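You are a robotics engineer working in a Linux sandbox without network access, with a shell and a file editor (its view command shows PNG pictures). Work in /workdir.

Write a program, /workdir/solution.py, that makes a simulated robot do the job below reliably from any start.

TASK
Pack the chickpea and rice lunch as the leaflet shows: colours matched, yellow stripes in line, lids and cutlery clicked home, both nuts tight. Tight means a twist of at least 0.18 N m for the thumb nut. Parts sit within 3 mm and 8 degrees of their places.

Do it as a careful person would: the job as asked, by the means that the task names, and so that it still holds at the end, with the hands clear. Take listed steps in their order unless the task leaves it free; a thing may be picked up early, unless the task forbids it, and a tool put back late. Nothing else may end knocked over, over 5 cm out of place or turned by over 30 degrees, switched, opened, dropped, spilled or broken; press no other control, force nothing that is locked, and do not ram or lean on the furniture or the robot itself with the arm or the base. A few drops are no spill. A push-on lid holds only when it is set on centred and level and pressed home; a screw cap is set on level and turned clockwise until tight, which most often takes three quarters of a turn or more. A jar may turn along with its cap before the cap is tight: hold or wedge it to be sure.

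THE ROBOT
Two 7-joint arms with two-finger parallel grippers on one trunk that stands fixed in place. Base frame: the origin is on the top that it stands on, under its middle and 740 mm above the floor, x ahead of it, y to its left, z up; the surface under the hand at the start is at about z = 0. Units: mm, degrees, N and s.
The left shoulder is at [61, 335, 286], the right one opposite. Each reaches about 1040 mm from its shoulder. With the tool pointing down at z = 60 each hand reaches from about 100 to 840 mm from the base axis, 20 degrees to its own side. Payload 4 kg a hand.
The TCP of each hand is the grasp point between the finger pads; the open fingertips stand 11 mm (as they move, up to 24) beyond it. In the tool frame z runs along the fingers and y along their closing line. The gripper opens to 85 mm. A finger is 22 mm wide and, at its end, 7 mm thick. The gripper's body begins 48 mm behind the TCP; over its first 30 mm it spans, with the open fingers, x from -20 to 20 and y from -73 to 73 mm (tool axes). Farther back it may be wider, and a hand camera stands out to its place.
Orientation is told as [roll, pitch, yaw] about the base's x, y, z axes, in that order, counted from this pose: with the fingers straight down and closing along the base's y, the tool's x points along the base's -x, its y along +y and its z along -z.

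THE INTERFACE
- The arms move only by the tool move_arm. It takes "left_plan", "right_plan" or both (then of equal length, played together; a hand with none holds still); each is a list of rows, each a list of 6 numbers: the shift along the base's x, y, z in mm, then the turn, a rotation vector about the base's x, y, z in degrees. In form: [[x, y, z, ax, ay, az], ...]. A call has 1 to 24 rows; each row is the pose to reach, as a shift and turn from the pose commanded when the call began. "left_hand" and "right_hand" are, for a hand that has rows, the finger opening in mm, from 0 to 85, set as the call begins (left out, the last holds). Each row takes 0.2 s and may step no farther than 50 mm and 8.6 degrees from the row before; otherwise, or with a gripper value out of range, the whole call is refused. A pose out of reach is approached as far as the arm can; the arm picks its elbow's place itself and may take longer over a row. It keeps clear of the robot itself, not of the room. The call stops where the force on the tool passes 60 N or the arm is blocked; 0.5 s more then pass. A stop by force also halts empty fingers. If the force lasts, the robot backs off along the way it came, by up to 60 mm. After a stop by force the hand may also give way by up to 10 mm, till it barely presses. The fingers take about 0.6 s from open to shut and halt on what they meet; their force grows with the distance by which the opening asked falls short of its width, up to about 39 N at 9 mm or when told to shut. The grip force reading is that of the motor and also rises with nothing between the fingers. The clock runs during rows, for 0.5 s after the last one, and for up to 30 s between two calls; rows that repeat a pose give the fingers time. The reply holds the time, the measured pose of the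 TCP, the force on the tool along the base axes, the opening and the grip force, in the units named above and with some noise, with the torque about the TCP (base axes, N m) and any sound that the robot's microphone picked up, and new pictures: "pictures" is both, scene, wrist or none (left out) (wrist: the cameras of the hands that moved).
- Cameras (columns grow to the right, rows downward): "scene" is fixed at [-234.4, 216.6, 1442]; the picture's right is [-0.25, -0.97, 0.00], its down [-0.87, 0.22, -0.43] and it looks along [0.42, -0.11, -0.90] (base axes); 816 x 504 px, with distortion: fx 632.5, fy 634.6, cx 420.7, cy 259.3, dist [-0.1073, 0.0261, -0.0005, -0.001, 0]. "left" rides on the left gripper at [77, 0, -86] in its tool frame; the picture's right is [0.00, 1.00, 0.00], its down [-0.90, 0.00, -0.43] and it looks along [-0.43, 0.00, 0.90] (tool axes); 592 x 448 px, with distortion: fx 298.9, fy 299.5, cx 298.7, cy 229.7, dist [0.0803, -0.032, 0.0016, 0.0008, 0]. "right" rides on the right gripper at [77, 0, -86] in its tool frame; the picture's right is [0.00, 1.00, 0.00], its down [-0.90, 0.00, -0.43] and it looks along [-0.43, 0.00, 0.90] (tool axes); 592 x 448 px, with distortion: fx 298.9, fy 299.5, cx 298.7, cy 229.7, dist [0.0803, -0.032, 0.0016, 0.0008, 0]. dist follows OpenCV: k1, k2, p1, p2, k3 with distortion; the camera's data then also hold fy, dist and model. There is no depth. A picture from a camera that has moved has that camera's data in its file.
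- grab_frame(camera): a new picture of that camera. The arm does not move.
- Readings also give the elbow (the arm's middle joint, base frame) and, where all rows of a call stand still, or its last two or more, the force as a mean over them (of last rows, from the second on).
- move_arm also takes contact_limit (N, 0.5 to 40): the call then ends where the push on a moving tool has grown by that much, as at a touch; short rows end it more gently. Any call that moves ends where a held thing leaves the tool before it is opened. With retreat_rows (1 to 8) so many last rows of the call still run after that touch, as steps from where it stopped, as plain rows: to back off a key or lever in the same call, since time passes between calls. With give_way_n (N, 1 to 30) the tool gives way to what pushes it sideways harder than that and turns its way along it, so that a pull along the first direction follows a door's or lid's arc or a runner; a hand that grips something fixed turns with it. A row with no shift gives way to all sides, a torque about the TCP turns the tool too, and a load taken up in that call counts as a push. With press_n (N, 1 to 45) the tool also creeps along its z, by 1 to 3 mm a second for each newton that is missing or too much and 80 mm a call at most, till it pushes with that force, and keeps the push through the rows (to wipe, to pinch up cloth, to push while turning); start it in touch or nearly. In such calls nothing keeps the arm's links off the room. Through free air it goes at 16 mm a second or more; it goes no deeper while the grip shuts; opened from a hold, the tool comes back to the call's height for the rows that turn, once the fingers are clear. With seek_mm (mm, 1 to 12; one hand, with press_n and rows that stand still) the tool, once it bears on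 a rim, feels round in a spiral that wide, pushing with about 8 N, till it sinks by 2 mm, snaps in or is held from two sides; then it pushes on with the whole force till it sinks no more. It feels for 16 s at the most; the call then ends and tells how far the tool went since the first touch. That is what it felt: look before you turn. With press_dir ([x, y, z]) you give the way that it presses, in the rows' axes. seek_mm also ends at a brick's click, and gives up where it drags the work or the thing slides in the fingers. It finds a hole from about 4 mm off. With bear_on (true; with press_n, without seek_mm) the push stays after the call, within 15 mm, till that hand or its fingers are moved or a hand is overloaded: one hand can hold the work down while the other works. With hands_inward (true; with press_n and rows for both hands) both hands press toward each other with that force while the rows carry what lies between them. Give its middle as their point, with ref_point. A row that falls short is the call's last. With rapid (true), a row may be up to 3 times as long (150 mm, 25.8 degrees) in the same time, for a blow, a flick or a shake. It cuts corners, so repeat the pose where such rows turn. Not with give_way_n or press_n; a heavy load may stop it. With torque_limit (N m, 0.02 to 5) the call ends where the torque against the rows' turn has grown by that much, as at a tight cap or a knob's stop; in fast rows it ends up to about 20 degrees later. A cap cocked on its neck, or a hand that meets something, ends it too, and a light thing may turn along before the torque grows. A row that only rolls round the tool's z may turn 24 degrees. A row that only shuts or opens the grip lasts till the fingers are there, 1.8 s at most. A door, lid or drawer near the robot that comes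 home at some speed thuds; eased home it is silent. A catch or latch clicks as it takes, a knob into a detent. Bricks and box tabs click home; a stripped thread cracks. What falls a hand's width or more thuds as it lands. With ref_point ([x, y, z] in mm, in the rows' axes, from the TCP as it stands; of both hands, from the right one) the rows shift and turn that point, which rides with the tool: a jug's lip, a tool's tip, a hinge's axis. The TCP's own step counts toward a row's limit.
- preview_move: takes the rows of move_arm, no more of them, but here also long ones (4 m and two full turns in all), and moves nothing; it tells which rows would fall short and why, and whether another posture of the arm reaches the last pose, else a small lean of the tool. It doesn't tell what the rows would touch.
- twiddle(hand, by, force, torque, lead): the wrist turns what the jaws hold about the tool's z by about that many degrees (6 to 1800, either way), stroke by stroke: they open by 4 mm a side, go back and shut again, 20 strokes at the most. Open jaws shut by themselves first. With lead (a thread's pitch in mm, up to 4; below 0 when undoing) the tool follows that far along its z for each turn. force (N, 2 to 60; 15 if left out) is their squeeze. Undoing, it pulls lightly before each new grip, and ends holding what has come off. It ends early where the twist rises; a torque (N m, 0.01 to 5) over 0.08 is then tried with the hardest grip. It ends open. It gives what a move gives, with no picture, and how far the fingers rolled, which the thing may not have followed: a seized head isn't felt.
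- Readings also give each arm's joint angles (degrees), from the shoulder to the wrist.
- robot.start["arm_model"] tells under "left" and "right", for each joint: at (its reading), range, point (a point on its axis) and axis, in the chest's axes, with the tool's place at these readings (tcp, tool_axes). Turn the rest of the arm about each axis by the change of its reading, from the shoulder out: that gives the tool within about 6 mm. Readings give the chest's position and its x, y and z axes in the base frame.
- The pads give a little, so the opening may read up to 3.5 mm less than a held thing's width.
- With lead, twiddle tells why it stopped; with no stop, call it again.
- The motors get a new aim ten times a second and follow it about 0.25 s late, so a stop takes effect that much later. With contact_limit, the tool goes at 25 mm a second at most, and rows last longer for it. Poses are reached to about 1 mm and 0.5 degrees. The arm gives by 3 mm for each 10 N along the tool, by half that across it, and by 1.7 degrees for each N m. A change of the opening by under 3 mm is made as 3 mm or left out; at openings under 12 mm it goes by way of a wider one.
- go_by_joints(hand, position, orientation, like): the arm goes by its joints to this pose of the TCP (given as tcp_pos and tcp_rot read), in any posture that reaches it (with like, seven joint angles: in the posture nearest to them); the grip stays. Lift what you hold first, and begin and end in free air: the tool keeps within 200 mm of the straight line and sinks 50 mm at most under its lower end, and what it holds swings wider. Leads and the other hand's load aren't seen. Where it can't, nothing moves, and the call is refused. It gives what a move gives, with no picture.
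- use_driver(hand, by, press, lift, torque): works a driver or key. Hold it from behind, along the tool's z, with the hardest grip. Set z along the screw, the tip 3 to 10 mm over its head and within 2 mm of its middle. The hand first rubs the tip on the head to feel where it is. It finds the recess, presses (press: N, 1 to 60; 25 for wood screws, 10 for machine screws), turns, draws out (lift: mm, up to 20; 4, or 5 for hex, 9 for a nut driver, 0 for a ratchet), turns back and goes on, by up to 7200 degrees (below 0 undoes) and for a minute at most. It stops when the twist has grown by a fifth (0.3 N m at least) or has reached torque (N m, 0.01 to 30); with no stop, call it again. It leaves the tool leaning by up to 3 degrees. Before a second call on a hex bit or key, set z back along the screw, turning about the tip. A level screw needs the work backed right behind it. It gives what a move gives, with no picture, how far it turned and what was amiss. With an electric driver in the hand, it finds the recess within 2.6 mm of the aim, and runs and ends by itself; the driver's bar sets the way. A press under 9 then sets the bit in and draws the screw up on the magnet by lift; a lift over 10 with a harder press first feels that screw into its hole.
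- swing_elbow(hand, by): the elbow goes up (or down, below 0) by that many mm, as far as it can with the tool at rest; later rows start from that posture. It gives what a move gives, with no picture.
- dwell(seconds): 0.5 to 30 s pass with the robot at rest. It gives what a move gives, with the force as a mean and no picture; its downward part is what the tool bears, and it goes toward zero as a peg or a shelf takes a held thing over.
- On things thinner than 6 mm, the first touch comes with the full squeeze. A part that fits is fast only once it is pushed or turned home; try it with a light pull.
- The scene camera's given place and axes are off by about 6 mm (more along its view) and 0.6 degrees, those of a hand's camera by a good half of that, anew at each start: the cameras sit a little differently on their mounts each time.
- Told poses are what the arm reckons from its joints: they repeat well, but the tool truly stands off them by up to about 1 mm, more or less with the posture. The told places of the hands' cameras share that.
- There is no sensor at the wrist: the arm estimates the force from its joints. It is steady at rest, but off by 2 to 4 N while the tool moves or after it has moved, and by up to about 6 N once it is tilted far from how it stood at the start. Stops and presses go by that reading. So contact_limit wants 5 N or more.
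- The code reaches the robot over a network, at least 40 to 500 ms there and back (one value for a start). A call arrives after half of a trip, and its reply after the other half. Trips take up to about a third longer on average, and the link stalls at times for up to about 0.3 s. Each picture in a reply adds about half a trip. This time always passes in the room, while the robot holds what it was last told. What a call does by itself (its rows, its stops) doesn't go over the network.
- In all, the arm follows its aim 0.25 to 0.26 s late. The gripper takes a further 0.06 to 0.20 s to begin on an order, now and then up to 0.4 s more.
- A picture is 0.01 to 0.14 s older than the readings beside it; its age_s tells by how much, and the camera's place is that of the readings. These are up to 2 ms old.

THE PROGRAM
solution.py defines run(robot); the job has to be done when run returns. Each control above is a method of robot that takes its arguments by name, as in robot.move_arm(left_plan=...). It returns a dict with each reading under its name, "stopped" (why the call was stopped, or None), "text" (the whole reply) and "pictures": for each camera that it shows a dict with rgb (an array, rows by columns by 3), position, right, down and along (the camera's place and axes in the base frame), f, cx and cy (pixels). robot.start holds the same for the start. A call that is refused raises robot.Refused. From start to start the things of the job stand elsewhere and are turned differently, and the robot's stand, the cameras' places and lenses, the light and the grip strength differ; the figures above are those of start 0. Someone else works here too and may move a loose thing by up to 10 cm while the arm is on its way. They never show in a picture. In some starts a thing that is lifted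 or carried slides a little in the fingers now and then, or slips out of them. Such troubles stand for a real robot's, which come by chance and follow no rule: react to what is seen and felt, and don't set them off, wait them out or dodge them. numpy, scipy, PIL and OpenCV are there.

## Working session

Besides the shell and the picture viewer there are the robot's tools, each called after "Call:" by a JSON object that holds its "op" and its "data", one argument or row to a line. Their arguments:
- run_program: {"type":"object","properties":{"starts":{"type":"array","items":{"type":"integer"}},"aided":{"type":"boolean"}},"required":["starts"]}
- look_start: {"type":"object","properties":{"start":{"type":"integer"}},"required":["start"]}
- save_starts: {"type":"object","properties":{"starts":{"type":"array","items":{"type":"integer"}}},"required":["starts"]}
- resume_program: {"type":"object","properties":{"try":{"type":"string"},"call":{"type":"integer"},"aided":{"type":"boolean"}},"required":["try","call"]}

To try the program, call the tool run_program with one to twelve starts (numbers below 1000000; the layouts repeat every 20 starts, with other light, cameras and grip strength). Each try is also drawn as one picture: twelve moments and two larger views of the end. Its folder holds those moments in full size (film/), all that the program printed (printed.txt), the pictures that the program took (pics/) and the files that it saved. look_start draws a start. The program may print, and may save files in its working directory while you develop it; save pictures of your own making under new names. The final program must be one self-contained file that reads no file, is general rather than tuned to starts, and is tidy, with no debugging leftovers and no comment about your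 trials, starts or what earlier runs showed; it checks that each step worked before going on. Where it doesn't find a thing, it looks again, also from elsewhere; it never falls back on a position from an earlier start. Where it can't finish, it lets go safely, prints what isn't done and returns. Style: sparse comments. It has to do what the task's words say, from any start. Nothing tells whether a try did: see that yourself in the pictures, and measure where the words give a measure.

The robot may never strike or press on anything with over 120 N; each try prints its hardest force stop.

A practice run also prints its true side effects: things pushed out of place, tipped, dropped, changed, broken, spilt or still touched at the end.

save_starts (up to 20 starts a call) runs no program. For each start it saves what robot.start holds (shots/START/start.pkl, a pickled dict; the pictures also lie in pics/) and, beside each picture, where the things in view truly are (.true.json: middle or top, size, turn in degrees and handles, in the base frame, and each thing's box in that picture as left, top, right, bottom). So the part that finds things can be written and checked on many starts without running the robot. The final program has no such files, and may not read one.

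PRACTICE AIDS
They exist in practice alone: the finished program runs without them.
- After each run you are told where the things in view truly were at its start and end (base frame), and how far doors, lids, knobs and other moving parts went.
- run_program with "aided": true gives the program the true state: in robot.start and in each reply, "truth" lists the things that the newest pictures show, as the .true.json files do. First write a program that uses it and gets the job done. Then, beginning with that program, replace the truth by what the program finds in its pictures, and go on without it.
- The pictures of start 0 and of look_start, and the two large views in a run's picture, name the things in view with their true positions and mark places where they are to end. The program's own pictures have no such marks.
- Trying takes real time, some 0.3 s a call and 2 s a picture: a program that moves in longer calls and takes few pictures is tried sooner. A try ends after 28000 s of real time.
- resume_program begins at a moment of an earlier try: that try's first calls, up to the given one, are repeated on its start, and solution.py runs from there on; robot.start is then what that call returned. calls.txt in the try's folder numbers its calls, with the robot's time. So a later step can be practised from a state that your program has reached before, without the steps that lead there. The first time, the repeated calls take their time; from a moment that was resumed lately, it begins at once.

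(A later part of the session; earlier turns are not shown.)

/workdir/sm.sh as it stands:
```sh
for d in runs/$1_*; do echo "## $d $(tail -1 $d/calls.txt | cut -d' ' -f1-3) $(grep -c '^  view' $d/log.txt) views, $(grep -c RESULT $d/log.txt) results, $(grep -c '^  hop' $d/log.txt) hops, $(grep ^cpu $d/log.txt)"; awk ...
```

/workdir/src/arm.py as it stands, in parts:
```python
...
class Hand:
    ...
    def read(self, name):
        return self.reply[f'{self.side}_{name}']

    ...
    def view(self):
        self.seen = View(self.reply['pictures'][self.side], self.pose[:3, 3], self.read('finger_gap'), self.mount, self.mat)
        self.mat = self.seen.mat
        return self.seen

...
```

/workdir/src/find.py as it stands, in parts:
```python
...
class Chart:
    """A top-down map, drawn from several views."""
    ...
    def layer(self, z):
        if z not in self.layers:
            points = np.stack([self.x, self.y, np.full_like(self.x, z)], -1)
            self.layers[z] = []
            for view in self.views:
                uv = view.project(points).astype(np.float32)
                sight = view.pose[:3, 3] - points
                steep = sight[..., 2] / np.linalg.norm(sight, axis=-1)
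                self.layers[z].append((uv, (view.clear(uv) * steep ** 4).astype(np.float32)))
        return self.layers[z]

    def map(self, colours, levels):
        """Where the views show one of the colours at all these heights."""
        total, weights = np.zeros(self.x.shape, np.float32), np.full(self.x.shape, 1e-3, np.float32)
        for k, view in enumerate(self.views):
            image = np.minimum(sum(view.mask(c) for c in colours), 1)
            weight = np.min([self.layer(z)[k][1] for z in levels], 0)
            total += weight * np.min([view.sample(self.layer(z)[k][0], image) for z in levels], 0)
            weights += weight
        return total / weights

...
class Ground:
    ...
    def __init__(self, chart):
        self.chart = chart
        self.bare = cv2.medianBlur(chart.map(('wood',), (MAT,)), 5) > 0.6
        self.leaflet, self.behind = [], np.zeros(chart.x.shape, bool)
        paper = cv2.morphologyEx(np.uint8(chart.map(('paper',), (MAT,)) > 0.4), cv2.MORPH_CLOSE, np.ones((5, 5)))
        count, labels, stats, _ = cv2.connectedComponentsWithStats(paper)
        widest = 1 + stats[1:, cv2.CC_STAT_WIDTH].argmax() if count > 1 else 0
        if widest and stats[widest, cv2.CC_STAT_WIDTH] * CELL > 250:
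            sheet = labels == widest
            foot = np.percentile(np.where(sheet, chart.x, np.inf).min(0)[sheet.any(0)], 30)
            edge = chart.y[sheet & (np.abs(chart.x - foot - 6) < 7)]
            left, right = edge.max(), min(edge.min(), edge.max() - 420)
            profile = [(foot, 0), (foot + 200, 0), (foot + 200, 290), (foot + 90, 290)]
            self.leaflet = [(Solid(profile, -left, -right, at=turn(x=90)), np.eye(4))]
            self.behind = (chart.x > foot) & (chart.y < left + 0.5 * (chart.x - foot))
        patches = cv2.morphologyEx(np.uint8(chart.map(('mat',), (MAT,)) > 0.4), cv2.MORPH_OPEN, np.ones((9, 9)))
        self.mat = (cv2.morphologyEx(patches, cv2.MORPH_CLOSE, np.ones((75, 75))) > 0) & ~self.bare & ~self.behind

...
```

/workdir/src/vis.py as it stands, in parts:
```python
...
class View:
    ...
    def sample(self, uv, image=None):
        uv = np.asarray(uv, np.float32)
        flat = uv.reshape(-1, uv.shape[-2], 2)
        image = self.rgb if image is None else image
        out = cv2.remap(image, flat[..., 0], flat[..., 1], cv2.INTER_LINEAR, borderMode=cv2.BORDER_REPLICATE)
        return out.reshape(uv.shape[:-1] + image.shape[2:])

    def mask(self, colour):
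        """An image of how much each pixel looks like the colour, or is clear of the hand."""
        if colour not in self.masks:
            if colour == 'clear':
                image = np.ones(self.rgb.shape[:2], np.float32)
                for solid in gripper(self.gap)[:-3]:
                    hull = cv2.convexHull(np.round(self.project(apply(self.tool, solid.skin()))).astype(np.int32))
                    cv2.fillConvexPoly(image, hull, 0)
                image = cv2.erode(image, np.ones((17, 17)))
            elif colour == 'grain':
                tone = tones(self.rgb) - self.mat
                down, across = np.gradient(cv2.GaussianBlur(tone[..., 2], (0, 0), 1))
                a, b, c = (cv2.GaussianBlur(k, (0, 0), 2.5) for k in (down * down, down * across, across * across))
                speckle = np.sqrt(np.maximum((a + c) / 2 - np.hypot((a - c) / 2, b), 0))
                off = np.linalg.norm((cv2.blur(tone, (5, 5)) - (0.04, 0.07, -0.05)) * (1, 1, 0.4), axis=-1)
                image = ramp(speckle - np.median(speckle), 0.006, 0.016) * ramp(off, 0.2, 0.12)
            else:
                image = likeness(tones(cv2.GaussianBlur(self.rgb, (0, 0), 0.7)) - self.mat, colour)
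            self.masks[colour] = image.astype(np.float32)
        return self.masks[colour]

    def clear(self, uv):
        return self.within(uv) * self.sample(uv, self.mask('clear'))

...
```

```bash
cd /workdir; cp solution.py v/sol_021.py; for d in runs/021_*; do echo "$d $(stat -c %y $d/solution.py | cut -c12-19) $(stat -c %y $d/log.txt | cut -c12-19)"; done; ls -la runs/021_start31; cat runs/021_start31/printed.txt | tail; tail -5 runs/021_start31/log.txt | cut -c1-200; tail -3 runs/021_start31/calls.txt; bash sm.sh 021 12; free -g | head -2; df -h /workdir | tail -1
```

```text
runs/021_start26 02:57:12 03:27:22
runs/021_start28 02:57:09 03:27:01
runs/021_start30 02:57:30 03:29:30
runs/021_start31 02:57:12 02:58:09
runs/021_start32 02:57:27 02:58:25
runs/021_start33 02:57:11 03:28:18
runs/021_start34 02:57:46 02:58:36
runs/021_start35 02:57:29 02:58:21
runs/021_start36 02:57:49 03:28:05
runs/021_start37 02:57:50 03:30:10
runs/021_start38 02:57:29 02:58:22
runs/021_start39 02:57:49 03:27:40
total 1564
drwxr-xr-x  4 agent agent    4096 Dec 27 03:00 .
drwxr-xr-x 58 agent agent    4096 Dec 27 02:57 ..
-rw-r--r--  1 agent agent     669 Jan  1  1970 calls.txt
drwxr-xr-x  2 agent agent    4096 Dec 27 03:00 film
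-rw-r--r--  1 agent agent 1469193 Jan  1  1970 film.png
-rw-r--r--  1 agent agent     915 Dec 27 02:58 log.txt
drwxr-xr-x  2 agent agent    4096 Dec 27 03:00 pics
-rw-r--r--  1 agent agent       0 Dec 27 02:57 printed.txt
-rw-r--r--  1 agent agent   17225 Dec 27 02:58 replies.txt
-rw-r--r--  1 agent agent   82637 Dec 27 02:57 solution.py
  view 4 call 19 left [540.4 200.3 330.1 y90.0 t0.1] (0.20 0.15 0.05) [2, 28, -23, 68, 11, 86, 67]
  view 5 call 25 right [299.8 -260.2 330.2 y-90.1 t0.2] (-0.10 -0.10 0.10) [0, -8, -13, 109, -2, 78, 77]
  view 6 call 27 right [540.0 -180.3 330.1 y-90.1 t0.1] (0.00 -0.15 0.05) [9, 28, -15, 67, 7, 86, 68]
  view 7 call 29 right [519.7 50.3 329.6 y-90.1 t0.1] (-0.15 0.15 -0.20) [35, 44, -14, 39, 10, 98, 46]
  view 8 call 31 right [300.1 -39.9 329.6 y-90.0 t0.2] (0.05 0.05 -0.20) [34, 10, -20, 91, 3, 79, 36]
31 72.5 s move_arm
32 83.3 s preview_move
33 87.1 s move_arm
## runs/021_start26 680 1604.2 s 151 views, 16 results, 18 hops, cpu 129.28
   [white lid] TROUBLE the white lid is not between the fingers
   [white lid] located white lid [191.7 305.0 4.8 y86.4 t3.0]
## runs/021_start28 668 1556.0 s 154 views, 16 results, 22 hops, cpu 132.04
   [nut 9.20] put down nut [556.4 370.8 34.7 y105.0 t9.8]
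   [fork 1.26] TROUBLE the fork is not where it was
   [fork 1.26] located fork [358.2 140.2 5.8 y-71.6 t1.0]
## runs/021_start30 708 1764.4 s 158 views, 16 results, 18 hops, cpu 143.38
   [white tub] TROUBLE the white tub is not where it was
   [white tub] located white tub [330.6 695.8 0.6 y104.4 t0.3]
   [nut 1.55] put down nut [329.8 25.2 35.7 y-120.0 t0.1]
   [nut 11.44] TROUBLE the right arm cannot get there
   [nut 11.28] TROUBLE the right arm cannot get there
   [nut 11.36] TROUBLE the right arm cannot get there
   [nut 11.84] put down nut [422.0 366.9 36.4 y-135.0 t30.2]
## runs/021_start31 33 87.1 s 9 views, 0 results, 0 hops, 
## runs/021_start32  9 views, 0 results, 0 hops, 
## runs/021_start33 737 1704.3 s 171 views, 16 results, 18 hops, cpu 133.51
   [red lid] TROUBLE the red lid is not where it was
   [red lid] located red lid [278.9 468.9 3.6 y87.8 t0.3]
   [red lid]   call 158 move_arm stopped in row 13 (left hand): the held thing left the tool; the commanded pose is now the measured one []
   [red lid] TROUBLE the red lid slipped out of the fingers
   [red lid] located red lid [326.7 464.5 4.8 y50.9 t4.3]
   [nut 0.83] put down nut [428.4 374.8 32.8 y-165.0 t0.2]
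   [fork 1.52]   call 649 move_arm stopped in row 7 (left hand): the held thing left the tool; the commanded pose is now the measured one []
   [fork 1.52] TROUBLE the fork slipped out of the fingers
   [fork 1.52] located fork [317.8 187.7 4.6 y-16.1 t2.0]
   [spoon 4.80] TROUBLE the grip missed the spoon
   [spoon 4.80] located spoon [177.2 58.3 2.1 y-89.1 t4.0]
## runs/021_start34  9 views, 0 results, 0 hops, 
## runs/021_start35  9 views, 0 results, 0 hops, 
## runs/021_start36 741 1587.6 s 164 views, 16 results, 22 hops, cpu 137.47
   [red tub] put down red tub [280.2 86.0 48.5 y90.0 t39.9]
   [red lid] TROUBLE the red lid is not between the fingers
   [red lid] located red lid [395.0 282.9 4.8 y86.9 t0.3]
   [yellow cap] TROUBLE the grip missed the yellow cap
   [yellow cap] located yellow cap [246.2 -349.7 1.4 y-1.0 t1.9]
   [nut 9.20] put down nut [329.7 149.6 33.4 y-120.0 t0.0]
## runs/021_start37 711 1903.2 s 160 views, 16 results, 21 hops, cpu 134.87
   [red tub] TROUBLE the red tub is not where it was
   [red tub] located red tub [228.0 482.0 3.2 y94.9 t0.9]
   [orange cap] put down orange cap [304.0 272.1 29.4 y-105.0 t9.4]
   [nut 11.26] put down nut [401.1 -17.9 36.0 y-60.0 t20.3]
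## runs/021_start38  9 views, 0 results, 0 hops, 
## runs/021_start39 692 1560.7 s 157 views, 16 results, 18 hops, cpu 126.97
   [shallow 0.20] put down shallow [554.7 406.2 55.5 y-179.7 t0.2]
   [green cap] TROUBLE the grip missed the green cap
   [green cap] located green cap [179.4 -408.8 -2.4 y0.3 t1.9]
               total        used        free      shared  buff/cache   available
Mem:               3           0           3           0           0           3
/dev/vda        252G  4.0G   78G   5% /tail: cannot open 'runs/021_start32/calls.txt' for reading: No such file or directory
tail: cannot open 'runs/021_start34/calls.txt' for reading: No such file or directory
tail: cannot open 'runs/021_start35/calls.txt' for reading: No such file or directory
tail: cannot open 'runs/021_start38/calls.txt' for reading: No such file or directory
```

```bash
cd /workdir && python3 - <<'E'
def sub(f,a,b):
    s=open(f).read(); assert s.count(a)>=1,(f,a); open(f,'w').write(s.replace(a,b,1))
V='/workdir/src/vis.py'; F='/workdir/src/find.py'
sub(V,"""            self.masks[colour] = image.astype(np.float32)
        return self.masks[colour]""","""            self.masks[colour] = np.uint8(255 * image + 0.5)
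        return self.masks[colour] / np.float32(255)""")
sub(F,"""        if z not in self.layers:
            points = np.stack([self.x, self.y, np.full_like(self.x, z)], -1)
""","""        \"\"\"For each view, the cells' pixels at this height and how much they count.\"\"\"
        if z not in self.layers:
            self.layers = dict(list(self.layers.items())[-1:])
            points = np.stack([self.x, self.y, np.full_like(self.x, z)], -1)
""")
sub(F,"(view.clear(uv) * steep ** 4).astype(np.float32)))","(view.clear(uv) * steep ** 4).astype(np.float16)))")
sub(F,"""        for k, view in enumerate(self.views):
            image = np.minimum(sum(view.mask(c) for c in colours), 1)
            weight = np.min([self.layer(z)[k][1] for z in levels], 0)
            total += weight * np.min([view.sample(self.layer(z)[k][0], image) for z in levels], 0)
""","""        for view, *layers in zip(self.views, *(self.layer(z) for z in levels)):
            image = np.minimum(sum(view.mask(c) for c in colours), 1)
            weight = np.min([np.float32(weight) for _, weight in layers], 0)
            total += weight * np.min([view.sample(uv, image) for uv, _ in layers], 0)
""")
sub(F,"        self.chart = chart\n","        self.chart = Chart([])\n")
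E
python3 tm.py 11; for a in "021_start39 green.cap" "021_start36 yellow.cap" "021_start33 spoon" ; do set -- $a; sed -n "/===== $2/,/TROUBLE/p" runs/$1/log.txt | head -9 | cut -c1-150; done; grep -E "would fall" runs/021_start30/replies.txt | sed -E 's/row ([0-9]+), [0-9, ]+ ([0-9]+) \(/row \1..\2 (/' | cut -c1-200; grep -A4 "===== nut 11" runs/021_start30/log.txt | cut -c1-150
```

```text
import 80 MB peak 80 MB now 0.5
views 161 MB peak 112 MB now 0.6
ground 171 MB peak 163 MB now 1.2
gather 274 MB peak 262 MB now 9.5
[]
===== green cap 4.90 left [7.8 7.8 31.6 y-135.0 t30.0] True
  view 108 call 385 left [161.1 -415.6 163.7 y-134.3 t29.3] (0.16 0.31 -0.44) [75, 59, 10, 44, -37, 67, -105]
  view 109 call 387 left [195.4 -379.9 87.1 y-135.4 t29.3] (-0.08 0.12 -0.20) [71, 60, 7, 56, -39, 58, -93]
measure green cap [181.7 -393.8 0.7 y-2.0 t1.7] 0.94 [181.1 -394.3 0.0 y-2.0 t0.0] 0.85
  view 110 call 393 left [189.2 -386.8 32.1 y-137.2 t28.5] (0.20 -0.03 -0.22) [72, 66, 7, 53, -41, 56, -90]
before [-0.2 0.1 -0.0 y-0.0 t0.0] 0.84
grip green cap 0.00 18.40 [-0.4, 1.5, 5.3]
TROUBLE the grip missed the green cap
===== green cap 5.27 right [5.5 -9.6 29.8 y120.0 t30.0] True
===== yellow cap 2.98 left [3.8 6.6 26.6 y60.0 t20.0] True
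  view 111 call 407 left [262.0 -295.6 134.2 y60.1 t11.5] (-0.42 -0.42 -0.29) [65, 56, -4, 50, -8, 74, 54]
  view 112 call 409 left [237.7 -343.7 94.0 y60.1 t11.5] (0.26 0.05 0.20) [69, 65, -4, 38, -8, 76, 51]
measure yellow cap [238.5 -335.8 5.9 y-0.4 t14.0] 0.94 [238.3 -337.9 6.0 y-0.0 t0.0] 0.75
  view 113 call 415 left [240.9 -336.4 33.6 y59.9 t8.8] (-0.58 -0.58 0.15) [70, 68, -1, 42, -8, 70, 52]
before [-0.5 -0.6 -0.0 y0.1 t0.0] 0.92
grip yellow cap 0.00 31.90 [-0.6, -1.3, 8.9]
TROUBLE the grip missed the yellow cap
===== yellow cap 3.31 left [3.3 1.9 29.2 y-150.0 t10.0] True
===== spoon 4.80 left [-23.0 0.0 39.4 y180.0 t0.0] True
  view 159 call 690 left [197.4 116.9 148.7 y89.0 t25.3] (0.06 0.26 0.20) [24, 26, -25, 117, -3, 61, 45]
  view 160 call 692 left [195.0 69.3 92.7 y89.1 t25.4] (0.02 0.42 0.06) [31, 36, -24, 114, -1, 53, 39]
measure spoon [178.7 59.6 0.6 y-91.7 t23.1] 0.63 [181.3 59.5 0.0 y-92.3 t0.0] 0.51
  view 161 call 698 left [194.0 79.7 35.3 y88.2 t23.1] (0.64 -0.36 1.49) [30, 41, -23, 120, 0, 38, 42]
before [0.0 -0.9 0.0 y-0.5 t0.0] 0.49
grip spoon 0.00 26.50 [-0.9, 0.8, 1.1]
TROUBLE the grip missed the spoon
===== spoon 2.84 right [-23.0 0.0 32.2 y-0.0 t0.0] True
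516 preview_move {} => right hand would fall short: row 24 (row 24: the arm would meet the other arm; short by 13.0 mm and 0.0 degrees; no clear posture reaches the last pose from here; it does with t
517 preview_move {} => right hand would fall short: row 24 (row 24: the arm would meet the other arm; short by 15.0 mm and 0.0 degrees; no clear posture reaches the last pose from here; it does with t
518 preview_move {} => right hand would fall short: row 24 (row 24: the arm would meet the other arm; short by 5.0 mm and 0.0 degrees; no clear posture reaches the last pose from here; it does with th
===== nut 11.44 right [7.1 -4.1 32.4 y150.0 t20.0] False
TROUBLE the right arm cannot get there
===== nut 11.28 right [7.9 -2.1 31.3 y165.0 t20.0] False
TROUBLE the right arm cannot get there
===== nut 11.36 right [5.8 -5.8 33.2 y135.0 t20.0] False
TROUBLE the right arm cannot get there
===== nut 11.84 right [4.1 -7.1 33.7 y120.0 t20.0] False
  view 131 call 522 right [143.6 276.2 157.9 y121.9 t26.9] (0.24 0.02 -0.26) [83, 34, 7, 96, -25, 26, -114]
  view 132 call 524 right [187.1 296.9 87.2 y121.7 t26.9] (0.25 0.12 -0.18) [75, 43, 1, 93, -28, 20, -106]
measure nut [182.3 313.1 1.2 y1.2 t8.0] 0.72 [180.3 314.3 0.0 y1.1 t0.0] 0.59
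  view 133 call 531 right [181.1 302.3 31.2 y-73.6 t28.1] (-0.39 0.27 -0.29) [63, 52, -21, 94, 37, 11, 1]
```

```bash
cd /workdir && ls && wc -l src/*.py && cat build.py && cat sm.sh && free -m && nproc
```

```text
base.py
build.py
cs.py
ex1.py
hs.py
lg.sh
lib.py
mkresume.py
mont.py
mount0.pkl
mount0b.pkl
pics
runs
sfm.py
shape.py
shape2.py
shots
sm.sh
solution.py
src
start0
sv.py
t1.py
t10.py
t2.py
t3.py
t4.py
t5.py
t6.py
t7.py
t8.py
t9.py
th.py
tl.py
tm.py
v
   226 src/arm.py
   161 src/find.py
   198 src/geo.py
    10 src/head.py
   414 src/job.py
   183 src/look.py
    87 src/parts.py
   115 src/plan.py
   238 src/vis.py
    53 src/x_log.py
    59 src/x_mech.py
    22 src/x_nut.py
    16 src/x_resume.py
    13 src/x_survey.py
  1795 total
import sys,os,re
ORDER=['head','geo','parts','vis','find','arm','plan','look','job']
def source(extra=()):
    return '\n\n'.join(open(f'/workdir/src/{n}.py').read() for n in list(ORDER)+list(extra) if os.path.exists(f'/workdir/src/{n}.py'))
if __name__=='__main__':
    s=source(sys.argv[1:])
    if not sys.argv[1:]: s=re.sub(r'(?m)^ *note\(.*\n','',s)
    compile(s,'solution.py','exec')
    open('/workdir/solution.py','w').write(s)
for d in runs/$1_*; do echo "## $d $(tail -1 $d/calls.txt | cut -d' ' -f1-3) $(grep -c '^  view' $d/log.txt) views, $(grep -c RESULT $d/log.txt) results, $(grep -c '^  hop' $d/log.txt) hops, $(grep ^cpu $d/log.txt)"; awk '/^=====/{c=$2" "$3} /TROUBLE|gone|put down|Error|find box|located|thud|crack|passed its|held thing/{print "   ["c"] "$0}' $d/log.txt | cut -c1-170 | head -${2:-14}; done
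               total        used        free      shared  buff/cache   available
Mem:            3984         356        3534          13         319        3627
Swap:              0           0           0
2
```

```bash
cd /workdir && cat src/job.py
```

```text
# ---------------------------------------------------------------- the job

STEPS = (('tub',), ('lid',), ('shallow',), ('pot',), ('cap',), ('cover',), ('nut',), ('fork', 'spoon'))
SNAPS = ('lid', 'cap', 'fork', 'spoon')
FIXED, FIRM, SLIDING = [0.01] * 6, (2, 0.5, 0.05, 0.05, 0.05, 1), (3, 0.5, 3, 0.05, 4, 1)
TIGHT = 0.35
HOPS = [(0, 0)] + [(r * np.cos(a), r * np.sin(a)) for r, count in ((1.2, 6), (2.4, 10))
                   for a in np.arange(count) * 2 * np.pi / count]


class Packer(Looker):
    def __init__(self, robot):
        super().__init__(robot)
        self.failures, self.knocks = [], 0
        self.doubts = []
        self.rod_views = []
        self.unsure = False

    # ---- choosing grips and places

    def cost(self, hand, part, pose, opening):
        """How bad it is to have the hand there; infinite where it would touch or has failed twice."""
        failed = sum(h is hand and p is part and distance(pose, at) < 12 and angle(pose, at) < 12 for h, p, at in self.failures)
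        least = min(self.room(raised(pose, up), opening, part) for up in (0, 25, 50))
        return np.inf if least < 1.5 or failed > 1 else 2 * ramp(least, 6, 1.5) + 0.3 * ramp(least, 20, 6) + 1.5 * failed

    def setting(self, hand, part, hold, known=None):
        """The cheapest seat for a part that is held like this."""
        known = {} if known is None else known
        best = (np.inf, None)
        for seat in self.seats(part):
            pose = seat.pose @ inv(hold)
            key = (hand.side, *np.round(pose[:3, :3].ravel(), 2), *np.round(pose[:2, 3]))
            if key not in known:
                known[key] = hand.strain(pose) + 0.5 * hand.strain(raised(pose, 90))
                if part.kind == 'nut' and tilt_of(pose @ DOWN) > 3:
                    known[key] = np.inf
                if known[key] < np.inf:
                    known[key] += self.cost(hand, part, pose, GRIPS[part.kind][0] + 6)
            best = min(best, (known[key] + angle(pose, hand.aim) / 1500 * (hand.load is part), seat), key=lambda b: b[0])
        return best

    def choose(self, part, hands):
        """The cheapest hand and grip, with the seat that they reach, if any."""
        width = GRIPS[part.kind][0]
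        offers = [(cost + hand.strain(part.pose @ grip) + 0.5 * (hand.strain(raised(part.pose @ grip, 60)) == np.inf)
                   + 0.2 * (hand is not self.busy), hand, grip) for hand in hands for cost, grip in grips(part)]
        best, known = (np.inf, None, None, None), {}
        for cost, hand, grip in sorted(offers, key=lambda offer: offer[0]):
            if cost >= best[0]:
                break
            lift = max(0, 1.5 - self.headroom(part.pose @ grip, width))
            grip = raised(grip, lift)
            cost += lift / 3 + self.cost(hand, part, part.pose @ grip, width + 12)
            if cost < best[0]:
                extra, seat = self.setting(hand, part, inv(grip), known)
                best = min(best, (cost + min(extra, 8), hand, grip, seat), key=lambda b: b[0])
        return best

    def clearing(self, hand):
        """A free spot on the mat where the load can be put down and taken anew."""
        part, chart = hand.load, self.ground.chart
        free = self.ground.mat.copy()
        for other in self.standing():
            free &= ~chart.footprint(other, other.pose)
        space = CELL * cv2.distanceTransform(np.uint8(free), cv2.DIST_L2, 5)
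        points = np.vstack([part.skin[::4] * share for share in (1, 0.6, 0.2)])
        onward = [min(h.ease(seat.pose) for seat in self.seats(part)) for h in self.hands]
        offers = []
        for x, y, yaw in product(range(230, 560, 25), range(-300, 600, 25), range(0, 360, 30)):
            place = shift(x, y, MAT) @ turn(z=yaw)
            room, pose = space[chart.cells(apply(place, points))].min(), place @ inv(hand.hold)
            if room > 10:
                again = min(h.ease(pose) + cost for h, cost in zip(self.hands, onward))
                offers.append((hand.strain(pose) + min(again, 8) + 2 * ramp(room, 70, 10)
                               + distance(place, self.deep.pose) / 500 + distance(pose, hand.aim) / 1000, place))
        for cost, place in sorted(offers, key=lambda offer: offer[0]):
            if cost + self.cost(hand, part, place @ inv(hand.hold), GRIPS[part.kind][0] + 12) < np.inf:
                return place
        raise Trouble(f'there is no room to put the {part.name} down')

    @contextmanager
    def attempt(self, hand, part, pose):
        """Counts any trouble against this pose of the hand."""
        try:
            yield
        except Trouble:
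            self.failures.append((hand, part, pose))
            raise

    # ---- taking

    def fetch(self, part):
        _, hand, grip, seat = self.choose(part, self.hands)
        if hand is None:
            raise Trouble(f'neither hand can get at the {part.name}')
        note('=====', part.name, _, hand.side, grip, seat is not None)
        with self.attempt(hand, part, part.pose @ grip):
            self.rod_views = []
            if seat and part.colour == 'teal':
                over = tool(*self.deep.pose[:2, 3], ROD_TOP, yaw_of(seat.pose @ grip))
                self.rod_views = [self.travel(hand, self.viewpoint(hand, over, 110, -15), 85, look=True)]
            self.inspect(hand, part, grip)
            _, hand, grip, seat = self.choose(part, [hand])
        if hand:
            with self.attempt(hand, part, part.pose @ grip):
                self.grasp(hand, part, grip)

    def inspect(self, hand, part, grip):
        """Measures the part from two near views on the way down to it."""
        views = [self.travel(hand, self.viewpoint(hand, part.pose @ grip, 110, 45), 85, look=True)]
        obstacles = self.obstacles(part, part.pose)
        part.pose, support = fit(part, views, part.pose, (8, 8, 1, 1, 1, 8), (8, 4, 2), obstacles)
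        if support > 0.3:
            views.append(self.travel(hand, self.viewpoint(hand, part.pose @ grip, 60, -10), look=True))
            part.pose, support = self.measure(part, views, obstacles)
        if support < 0.45:
            part.lose(part.pose)
            raise Trouble(f'the {part.name} is not where it was')

    def grasp(self, hand, part, grip):
        width, pose = GRIPS[part.kind][0], part.pose @ grip
        self.travel(hand, raised(pose, 60), width + 14)
        away = hand.route(tool(*self.deep.pose[:2, 3], 250, 0), lambda at: at[2, 3] > 150)
        if not hand.reaches([hand.aim, pose]) or not hand.reaches(away[:4]):
            raise Trouble(f'the {hand.side} arm cannot lift the {part.name} like this')
        hand.go(raised(pose, 25))
        stopped = hand.play(paced([hand.aim, pose], 6) + [pose], look=True, contact_limit=8)
        if stopped and distance(hand.pose, pose) > 2:
            part.lose(part.pose)
            raise Trouble(f'the fingers met something at the {part.name}')
        seen, support = fit(part, [hand.view()], part.pose, (2, 2, 0.05, 0.05, 0.05, 2), (5, 3, 1.5), self.obstacles(part, pose))
        note('before', inv(part.pose) @ seen, support)
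        if support < 0.3 or distance(seen, part.pose) > 4:
            part.lose(part.pose)
            raise Trouble(f'the {part.name} is not between the fingers')
        hand.play([hand.aim] * 3, 0, look=True)
        note('grip', part.name, hand.read('finger_gap'), hand.read('grip_force'), hand.read('force'))
        if not max(width / 2, width - 4) < hand.read('finger_gap') < width + 2.5:
            hand.play([hand.aim] * 2, min(width + 14, 85))
            part.lose(part.pose)
            raise Trouble(f'the grip missed the {part.name}')
        off = inv(hand.pose) @ part.pose @ grip
        hand.load, hand.hold = part, twist(off[:3, 3] * (1, 0, 1), rotvec(off) * (0, 1, 0)) @ inv(grip)
        part.lose(part.pose)
        hand.hold, support = hand.fit_load(hand.view(), FIRM, (3, 1.5, 1))
        note('held', (hand.hold @ grip)[:3, 3], support)
        self.unsure = part.kind == 'nut' and tilt_of(part.last) > 1
        if hand.feel(raised(hand.aim, 25), 18, 4):
            self.release(hand)
            raise Trouble(f'the {part.name} is caught')

    def check_hold(self, hand, view):
        """Follows a load that has slid in the fingers; tells whether it is still held well enough."""
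        _, still = hand.fit_load(view, FIXED, (1,))
        firm, support = hand.fit_load(view, FIRM, (2, 1, 1))
        free, best = max((hand.fit_load(view, SLIDING, (4, 2, 1, 1), sunk) for sunk in (0, -3, 3, 7)), key=lambda f: f[1])
        note('hold', still, firm[:3, 3] - hand.hold[:3, 3], support, free[:3, 3] - hand.hold[:3, 3], angle(free, hand.hold), best)
        slid = still < 0.5 * best or still < 0.15
        hand.hold = free if slid else firm if support > still + 0.08 else hand.hold
        view.load = [(solid, view.tool @ hand.hold) for solid in hand.load.solids]
        self.unsure |= slid
        return not self.unsure

    # ---- setting

    def release(self, hand):
        part, hand.load = hand.load, None
        part.pose = hand.pose @ hand.hold
        hand.play([hand.aim] * 2, GRIPS[part.kind][0] + 7)
        hand.go(raised(hand.aim, 30), step=15)

    def put_down(self, hand):
        part = hand.load
        pose = self.clearing(hand) @ inv(hand.hold)
        note('put down', part.name, pose)
        with self.attempt(hand, part, pose):
            self.travel(hand, raised(pose, 60))
            hand.go(raised(pose, 15), step=20)
            hand.feel(raised(pose, -12), 6)
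        self.release(hand)
        part.pose = levelled(part.pose, MAT)

    def set_back(self, hand):
        hand.feel(raised(hand.aim, -5 - (hand.pose @ hand.hold)[2, 3]), 6, 4)
        self.release(hand)

    def outlook(self, hand, seat):
        """A pose over the seat from which the camera sees it past the load."""
        view, offers = copy.copy(hand.seen), []
        for x, y in ((0, 0), (-35, 0), (-60, 0), (15, 30), (15, -30), (15, 70), (15, -70)):
            with suppress(Trouble):
                view.tool = self.viewpoint(hand, seat.pose @ inv(hand.hold) @ shift(x, y), seat.entry + 20)
                view.load = [(solid, view.tool @ hand.hold) for solid in hand.load.solids]
                near = apply(seat.host.pose, seat.guide.skin)
                near = near[np.linalg.norm(near - seat.pose[:3, 3], axis=1) < hand.load.radius + 30]
                merit = np.sqrt(np.mean(view.within(view.project(near)) & ~view.hidden(near, ())))
                merit += np.sqrt(shown(view, self.deep, self.deep.pose, ())) - np.hypot(x, y) / 400
                offers.append((merit, view.tool))
        if not offers:
            raise Trouble('there is no room over the box')
        return max(offers, key=lambda offer: offer[0])[1]

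    def deliver(self, hand):
        part = hand.load
        seat = self.setting(hand, part, hand.hold)[1]
        if seat is None or self.box_moved or self.unsure:
            return self.put_down(hand)
        with self.attempt(hand, part, seat.pose @ inv(hand.hold)):
            views = [self.travel(hand, self.outlook(hand, seat), look=True)]
            if not self.check_hold(hand, views[0]) or self.setting(hand, part, hand.hold)[1] is None:
                return self.put_down(hand)
            self.box_moved = not self.measure_box(views)
            if self.box_moved:
                raise Trouble('the box is not where it was')
            views.append(self.travel(hand, raised(seat.pose, seat.entry + 8) @ inv(hand.hold), look=True))
            if not self.check_hold(hand, views[1]):
                return self.put_down(hand)
            self.measure_box(views)
            self.measure_seat(self.rod_views + views, seat)
            self.lower(hand, seat)
        if part.kind == 'nut':
            return self.run_down(hand, seat)
        if part.kind in SNAPS:
            self.press(hand, seat)
        self.release(hand)
        self.check_seat(hand, part, seat)

    def lower(self, hand, seat):
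        """Lets the load down into its seat, and feels round for the way in where it stands on an edge."""
        kind = hand.load.kind
        rest = {'lid': 4.5, 'cap': 4.5, 'fork': 6, 'spoon': 6, 'nut': 8}.get(kind, 3)

        def height():
            return (inv(seat.pose) @ hand.pose @ hand.hold)[2, 3]

        for x, y in HOPS:
            goal = shift(x, y) @ seat.pose @ inv(hand.hold)
            above = raised(goal, seat.entry + 2.5)
            hand.follow([hand.aim, raised(hand.aim, max(0, above[2, 3] - hand.aim[2, 3])), above], step=8)
            if not hand.feel(raised(goal, max(seat.entry - 5, 0)), 6, 1) and seat.entry > 20:
                hand.feel(raised(goal, 5), 8, 4)
            note('  hop', x, y, inv(seat.pose) @ hand.pose @ hand.hold, hand.read('force'))
            if height() < seat.entry - 2.5 and not hand.heard:
                hand.feel(raised(goal, -8), 7, 1.5)
                note('  down', inv(seat.pose) @ hand.pose @ hand.hold, hand.read('force'))
            if height() < rest or hand.heard:
                return
        hand.go(raised(hand.aim, seat.entry + 10 - height()), step=8)
        raise Trouble(f'the {hand.load.name} does not go into its place')

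    def press(self, hand, seat):
        """Presses the load home, harder each time, until it is heard to snap."""
        for force in (14, 24, 34):
            if hand.heard:
                break
            hand.feel(raised(hand.aim, -force - 6), force)
            note('  press', force, inv(seat.pose) @ hand.pose @ hand.hold, hand.heard)
        if not hand.heard:
            self.doubts.append(f'the {hand.load.name} was not heard to click home')

    def check_seat(self, hand, part, seat):
        """Counts the part as packed once a picture shows it in its place."""
        part.pose = seat.pose
        over = tool(*seat.pose[:3, 3], yaw_of(hand.aim))
        for up, back in ((100, 0), (140, 40)):
            view = self.travel(hand, self.viewpoint(hand, over, up, back), 85, look=True)
            self.packed.append(part)
            self.measure_box([view])
            self.packed.pop()
            pose, support = fit(part, [view], seat.pose, SEATED, (3, 1.5, 1), self.obstacles(part, seat.pose))
            note('RESULT', part.name, inv(seat.pose) @ pose, support)
            if support > 0.4 and distance(pose, seat.pose) < 3:
                part.pose = pose
                self.packed.append(part)
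                return
        part.lose(seat.pose)
        raise Trouble(f'the {part.name} is not seen in its place')

    # ---- the nuts

    def upright(self, hand, nut, roll):
        """The hand over a rod, with its fingertips just above the cover's ear."""
        x, y = nut.pose[:2, 3]
        z = MAT + DEEP + SHALLOW + EAR + 5 + fingertip(GRIPS['nut'][0])
        return tool(x, y, z, hand.polar(tool(x, y, z, 0))[1] + roll)

    def roll_to(self, hand, nut, roll):
        hand.roll(hand.wound() - roll)
        hand.go(self.upright(hand, nut, roll), step=5)

    def run_down(self, hand, seat):
        """Spins a nut most of the way down. Tightened alone, it would lever the cover off the other rod."""
        nut, width = hand.load, GRIPS['nut'][0]
        hand.load, nut.pose = None, shift(*(hand.pose @ hand.hold)[:2, 3], seat.pose[2, 3] + 2)
        left = 4.5 * 360
        for _ in range(12):
            start = hand.wound()
            hand.roll(np.clip(start - 75, 5, left), torque_limit=0.5)
            left -= start - hand.wound()
            note('    turned', left, hand.read('force'), hand.read('moment'), hand.pose, hand.read('joint angles'))
            hand.play([hand.aim], width + 9)
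            if left < 20:
                break
            self.roll_to(hand, nut, 285)
            hand.play([hand.aim], 0)
            if abs(hand.read('finger_gap') - width) > 3.5:
                hand.play([hand.aim], width + 14)
                hand.go(raised(hand.aim, 40), step=15)
                nut.lose(nut.pose)
                raise Trouble('the nut has come off its rod')
        self.packed.append(nut)
        hand.go(raised(hand.aim, 40), width + 12, step=15)

    def tighten(self, nut):
        """Twists a nut tight; tells how far the fingers rolled until then."""
        width = GRIPS['nut'][0]
        if self.box_moved:
            self.find_box()
        hand = min(self.hands, key=lambda h: h.ease(nut.pose) + 0.3 * (h is not self.busy))
        view = self.travel(hand, self.viewpoint(hand, self.upright(hand, nut, 240), 55, 10), 85, look=True)
        self.box_moved = not self.measure_box([view])
        ear = self.deep.pose @ shift(np.sign(apply(inv(self.deep.pose), nut.pose[:3, 3])[0]) * ROD)
        guess = shift(*ear[:2, 3], nut.pose[2, 3])
        nut.pose, support = fit(nut, [view], guess, (0.7, 0.7, 3, 0.01, 0.01, 0.01), (4, 2, 1))
        note('nut', guess, nut.pose, support)
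        if self.box_moved or support < 0.35:
            nut.pose = guess
            raise Trouble('the nut is not seen on its rod')
        pose = self.upright(hand, nut, 240)
        hand.go(raised(pose, 25), width + 14)
        stopped, turned = hand.play(paced([hand.aim, pose], 6), contact_limit=8), 0.0
        while not stopped and turned < 8 * 360:
            self.roll_to(hand, nut, 240)
            hand.take(self.robot.twiddle(hand=hand.side, by=180, torque=TIGHT, lead=1.0), moved=True)
            stopped, turned = hand.reply['stopped'], turned + max(hand.reply['fingers rolled'], 1)
            note('  twiddle', hand.reply['fingers rolled'], hand.reply['strokes'], stopped, hand.pose, hand.wound(), hand.read('joint angles'), hand.read('moment'))
        hand.play([hand.aim], width + 14)
        hand.go(raised(hand.aim, 40), step=15)
        if 'torque asked' not in (stopped or ''):
            raise Trouble('the nut did not get tight')
        return turned

    def tighten_both(self):
        """Tightens the nuts in turn until one is found still tight after the other."""
        nuts, tight = self.packed[:-3:-1], 0
        for k in range(8):
            try:
                turned = self.tighten(nuts[k % 2])
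                note('===== tighten', turned)
                tight += 1
                if tight > 2 and turned < 60:
                    return
            except (Trouble, self.robot.Refused) as trouble:
                self.report(trouble)
                tight = 0
        if tight < 2:
            self.doubts.append('the nuts are not both tight')

    # ---- the steps

    def report(self, trouble):
        note('TROUBLE', trouble)
        self.knocks += isinstance(trouble, Blocked)
        if self.knocks > 3:
            raise trouble
        print(f'{trouble}; trying again')

    def install(self, part):
        for _ in range(16):
            try:
                if self.busy.load:
                    self.deliver(self.busy)
                elif self.box_moved:
                    self.find_box()
                elif part.pose is None:
                    self.locate(part)
                else:
                    self.fetch(part)
            except (Trouble, self.robot.Refused) as trouble:
                self.report(trouble)
            if part in self.packed:
                return
        raise Trouble(f'the {part.name} could not be packed')

    def pack(self):
        self.take_stock()
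        for kinds in STEPS:
            while parts := [p for p in self.loose() if p.kind in kinds]:
                self.install(min(parts, key=lambda p: np.inf if p.pose is None else self.choose(p, self.hands)[0]))
            if kinds == ('nut',):
                self.tighten_both()

    def finish(self):
        """Puts down what is still held and takes the hand away."""
        hand = self.busy
        for way in (self.put_down, self.set_back, self.release):
            if hand and hand.load:
                with suppress(Trouble, self.robot.Refused):
                    way(hand)
        if hand:
            with suppress(Trouble, self.robot.Refused):
                self.travel(hand, hand.park)


def run(robot):
    packer = Packer(robot)
    try:
        packer.pack()
    except (Trouble, robot.Refused) as trouble:
        print(f'Giving up: {trouble}.')
    packer.finish()
    undone = [f'the {part.name} is not packed' for part in packer.loose()] + packer.doubts
    print('Not done: ' + '; '.join(undone) + '.' if undone else 'The lunch is packed.')
```

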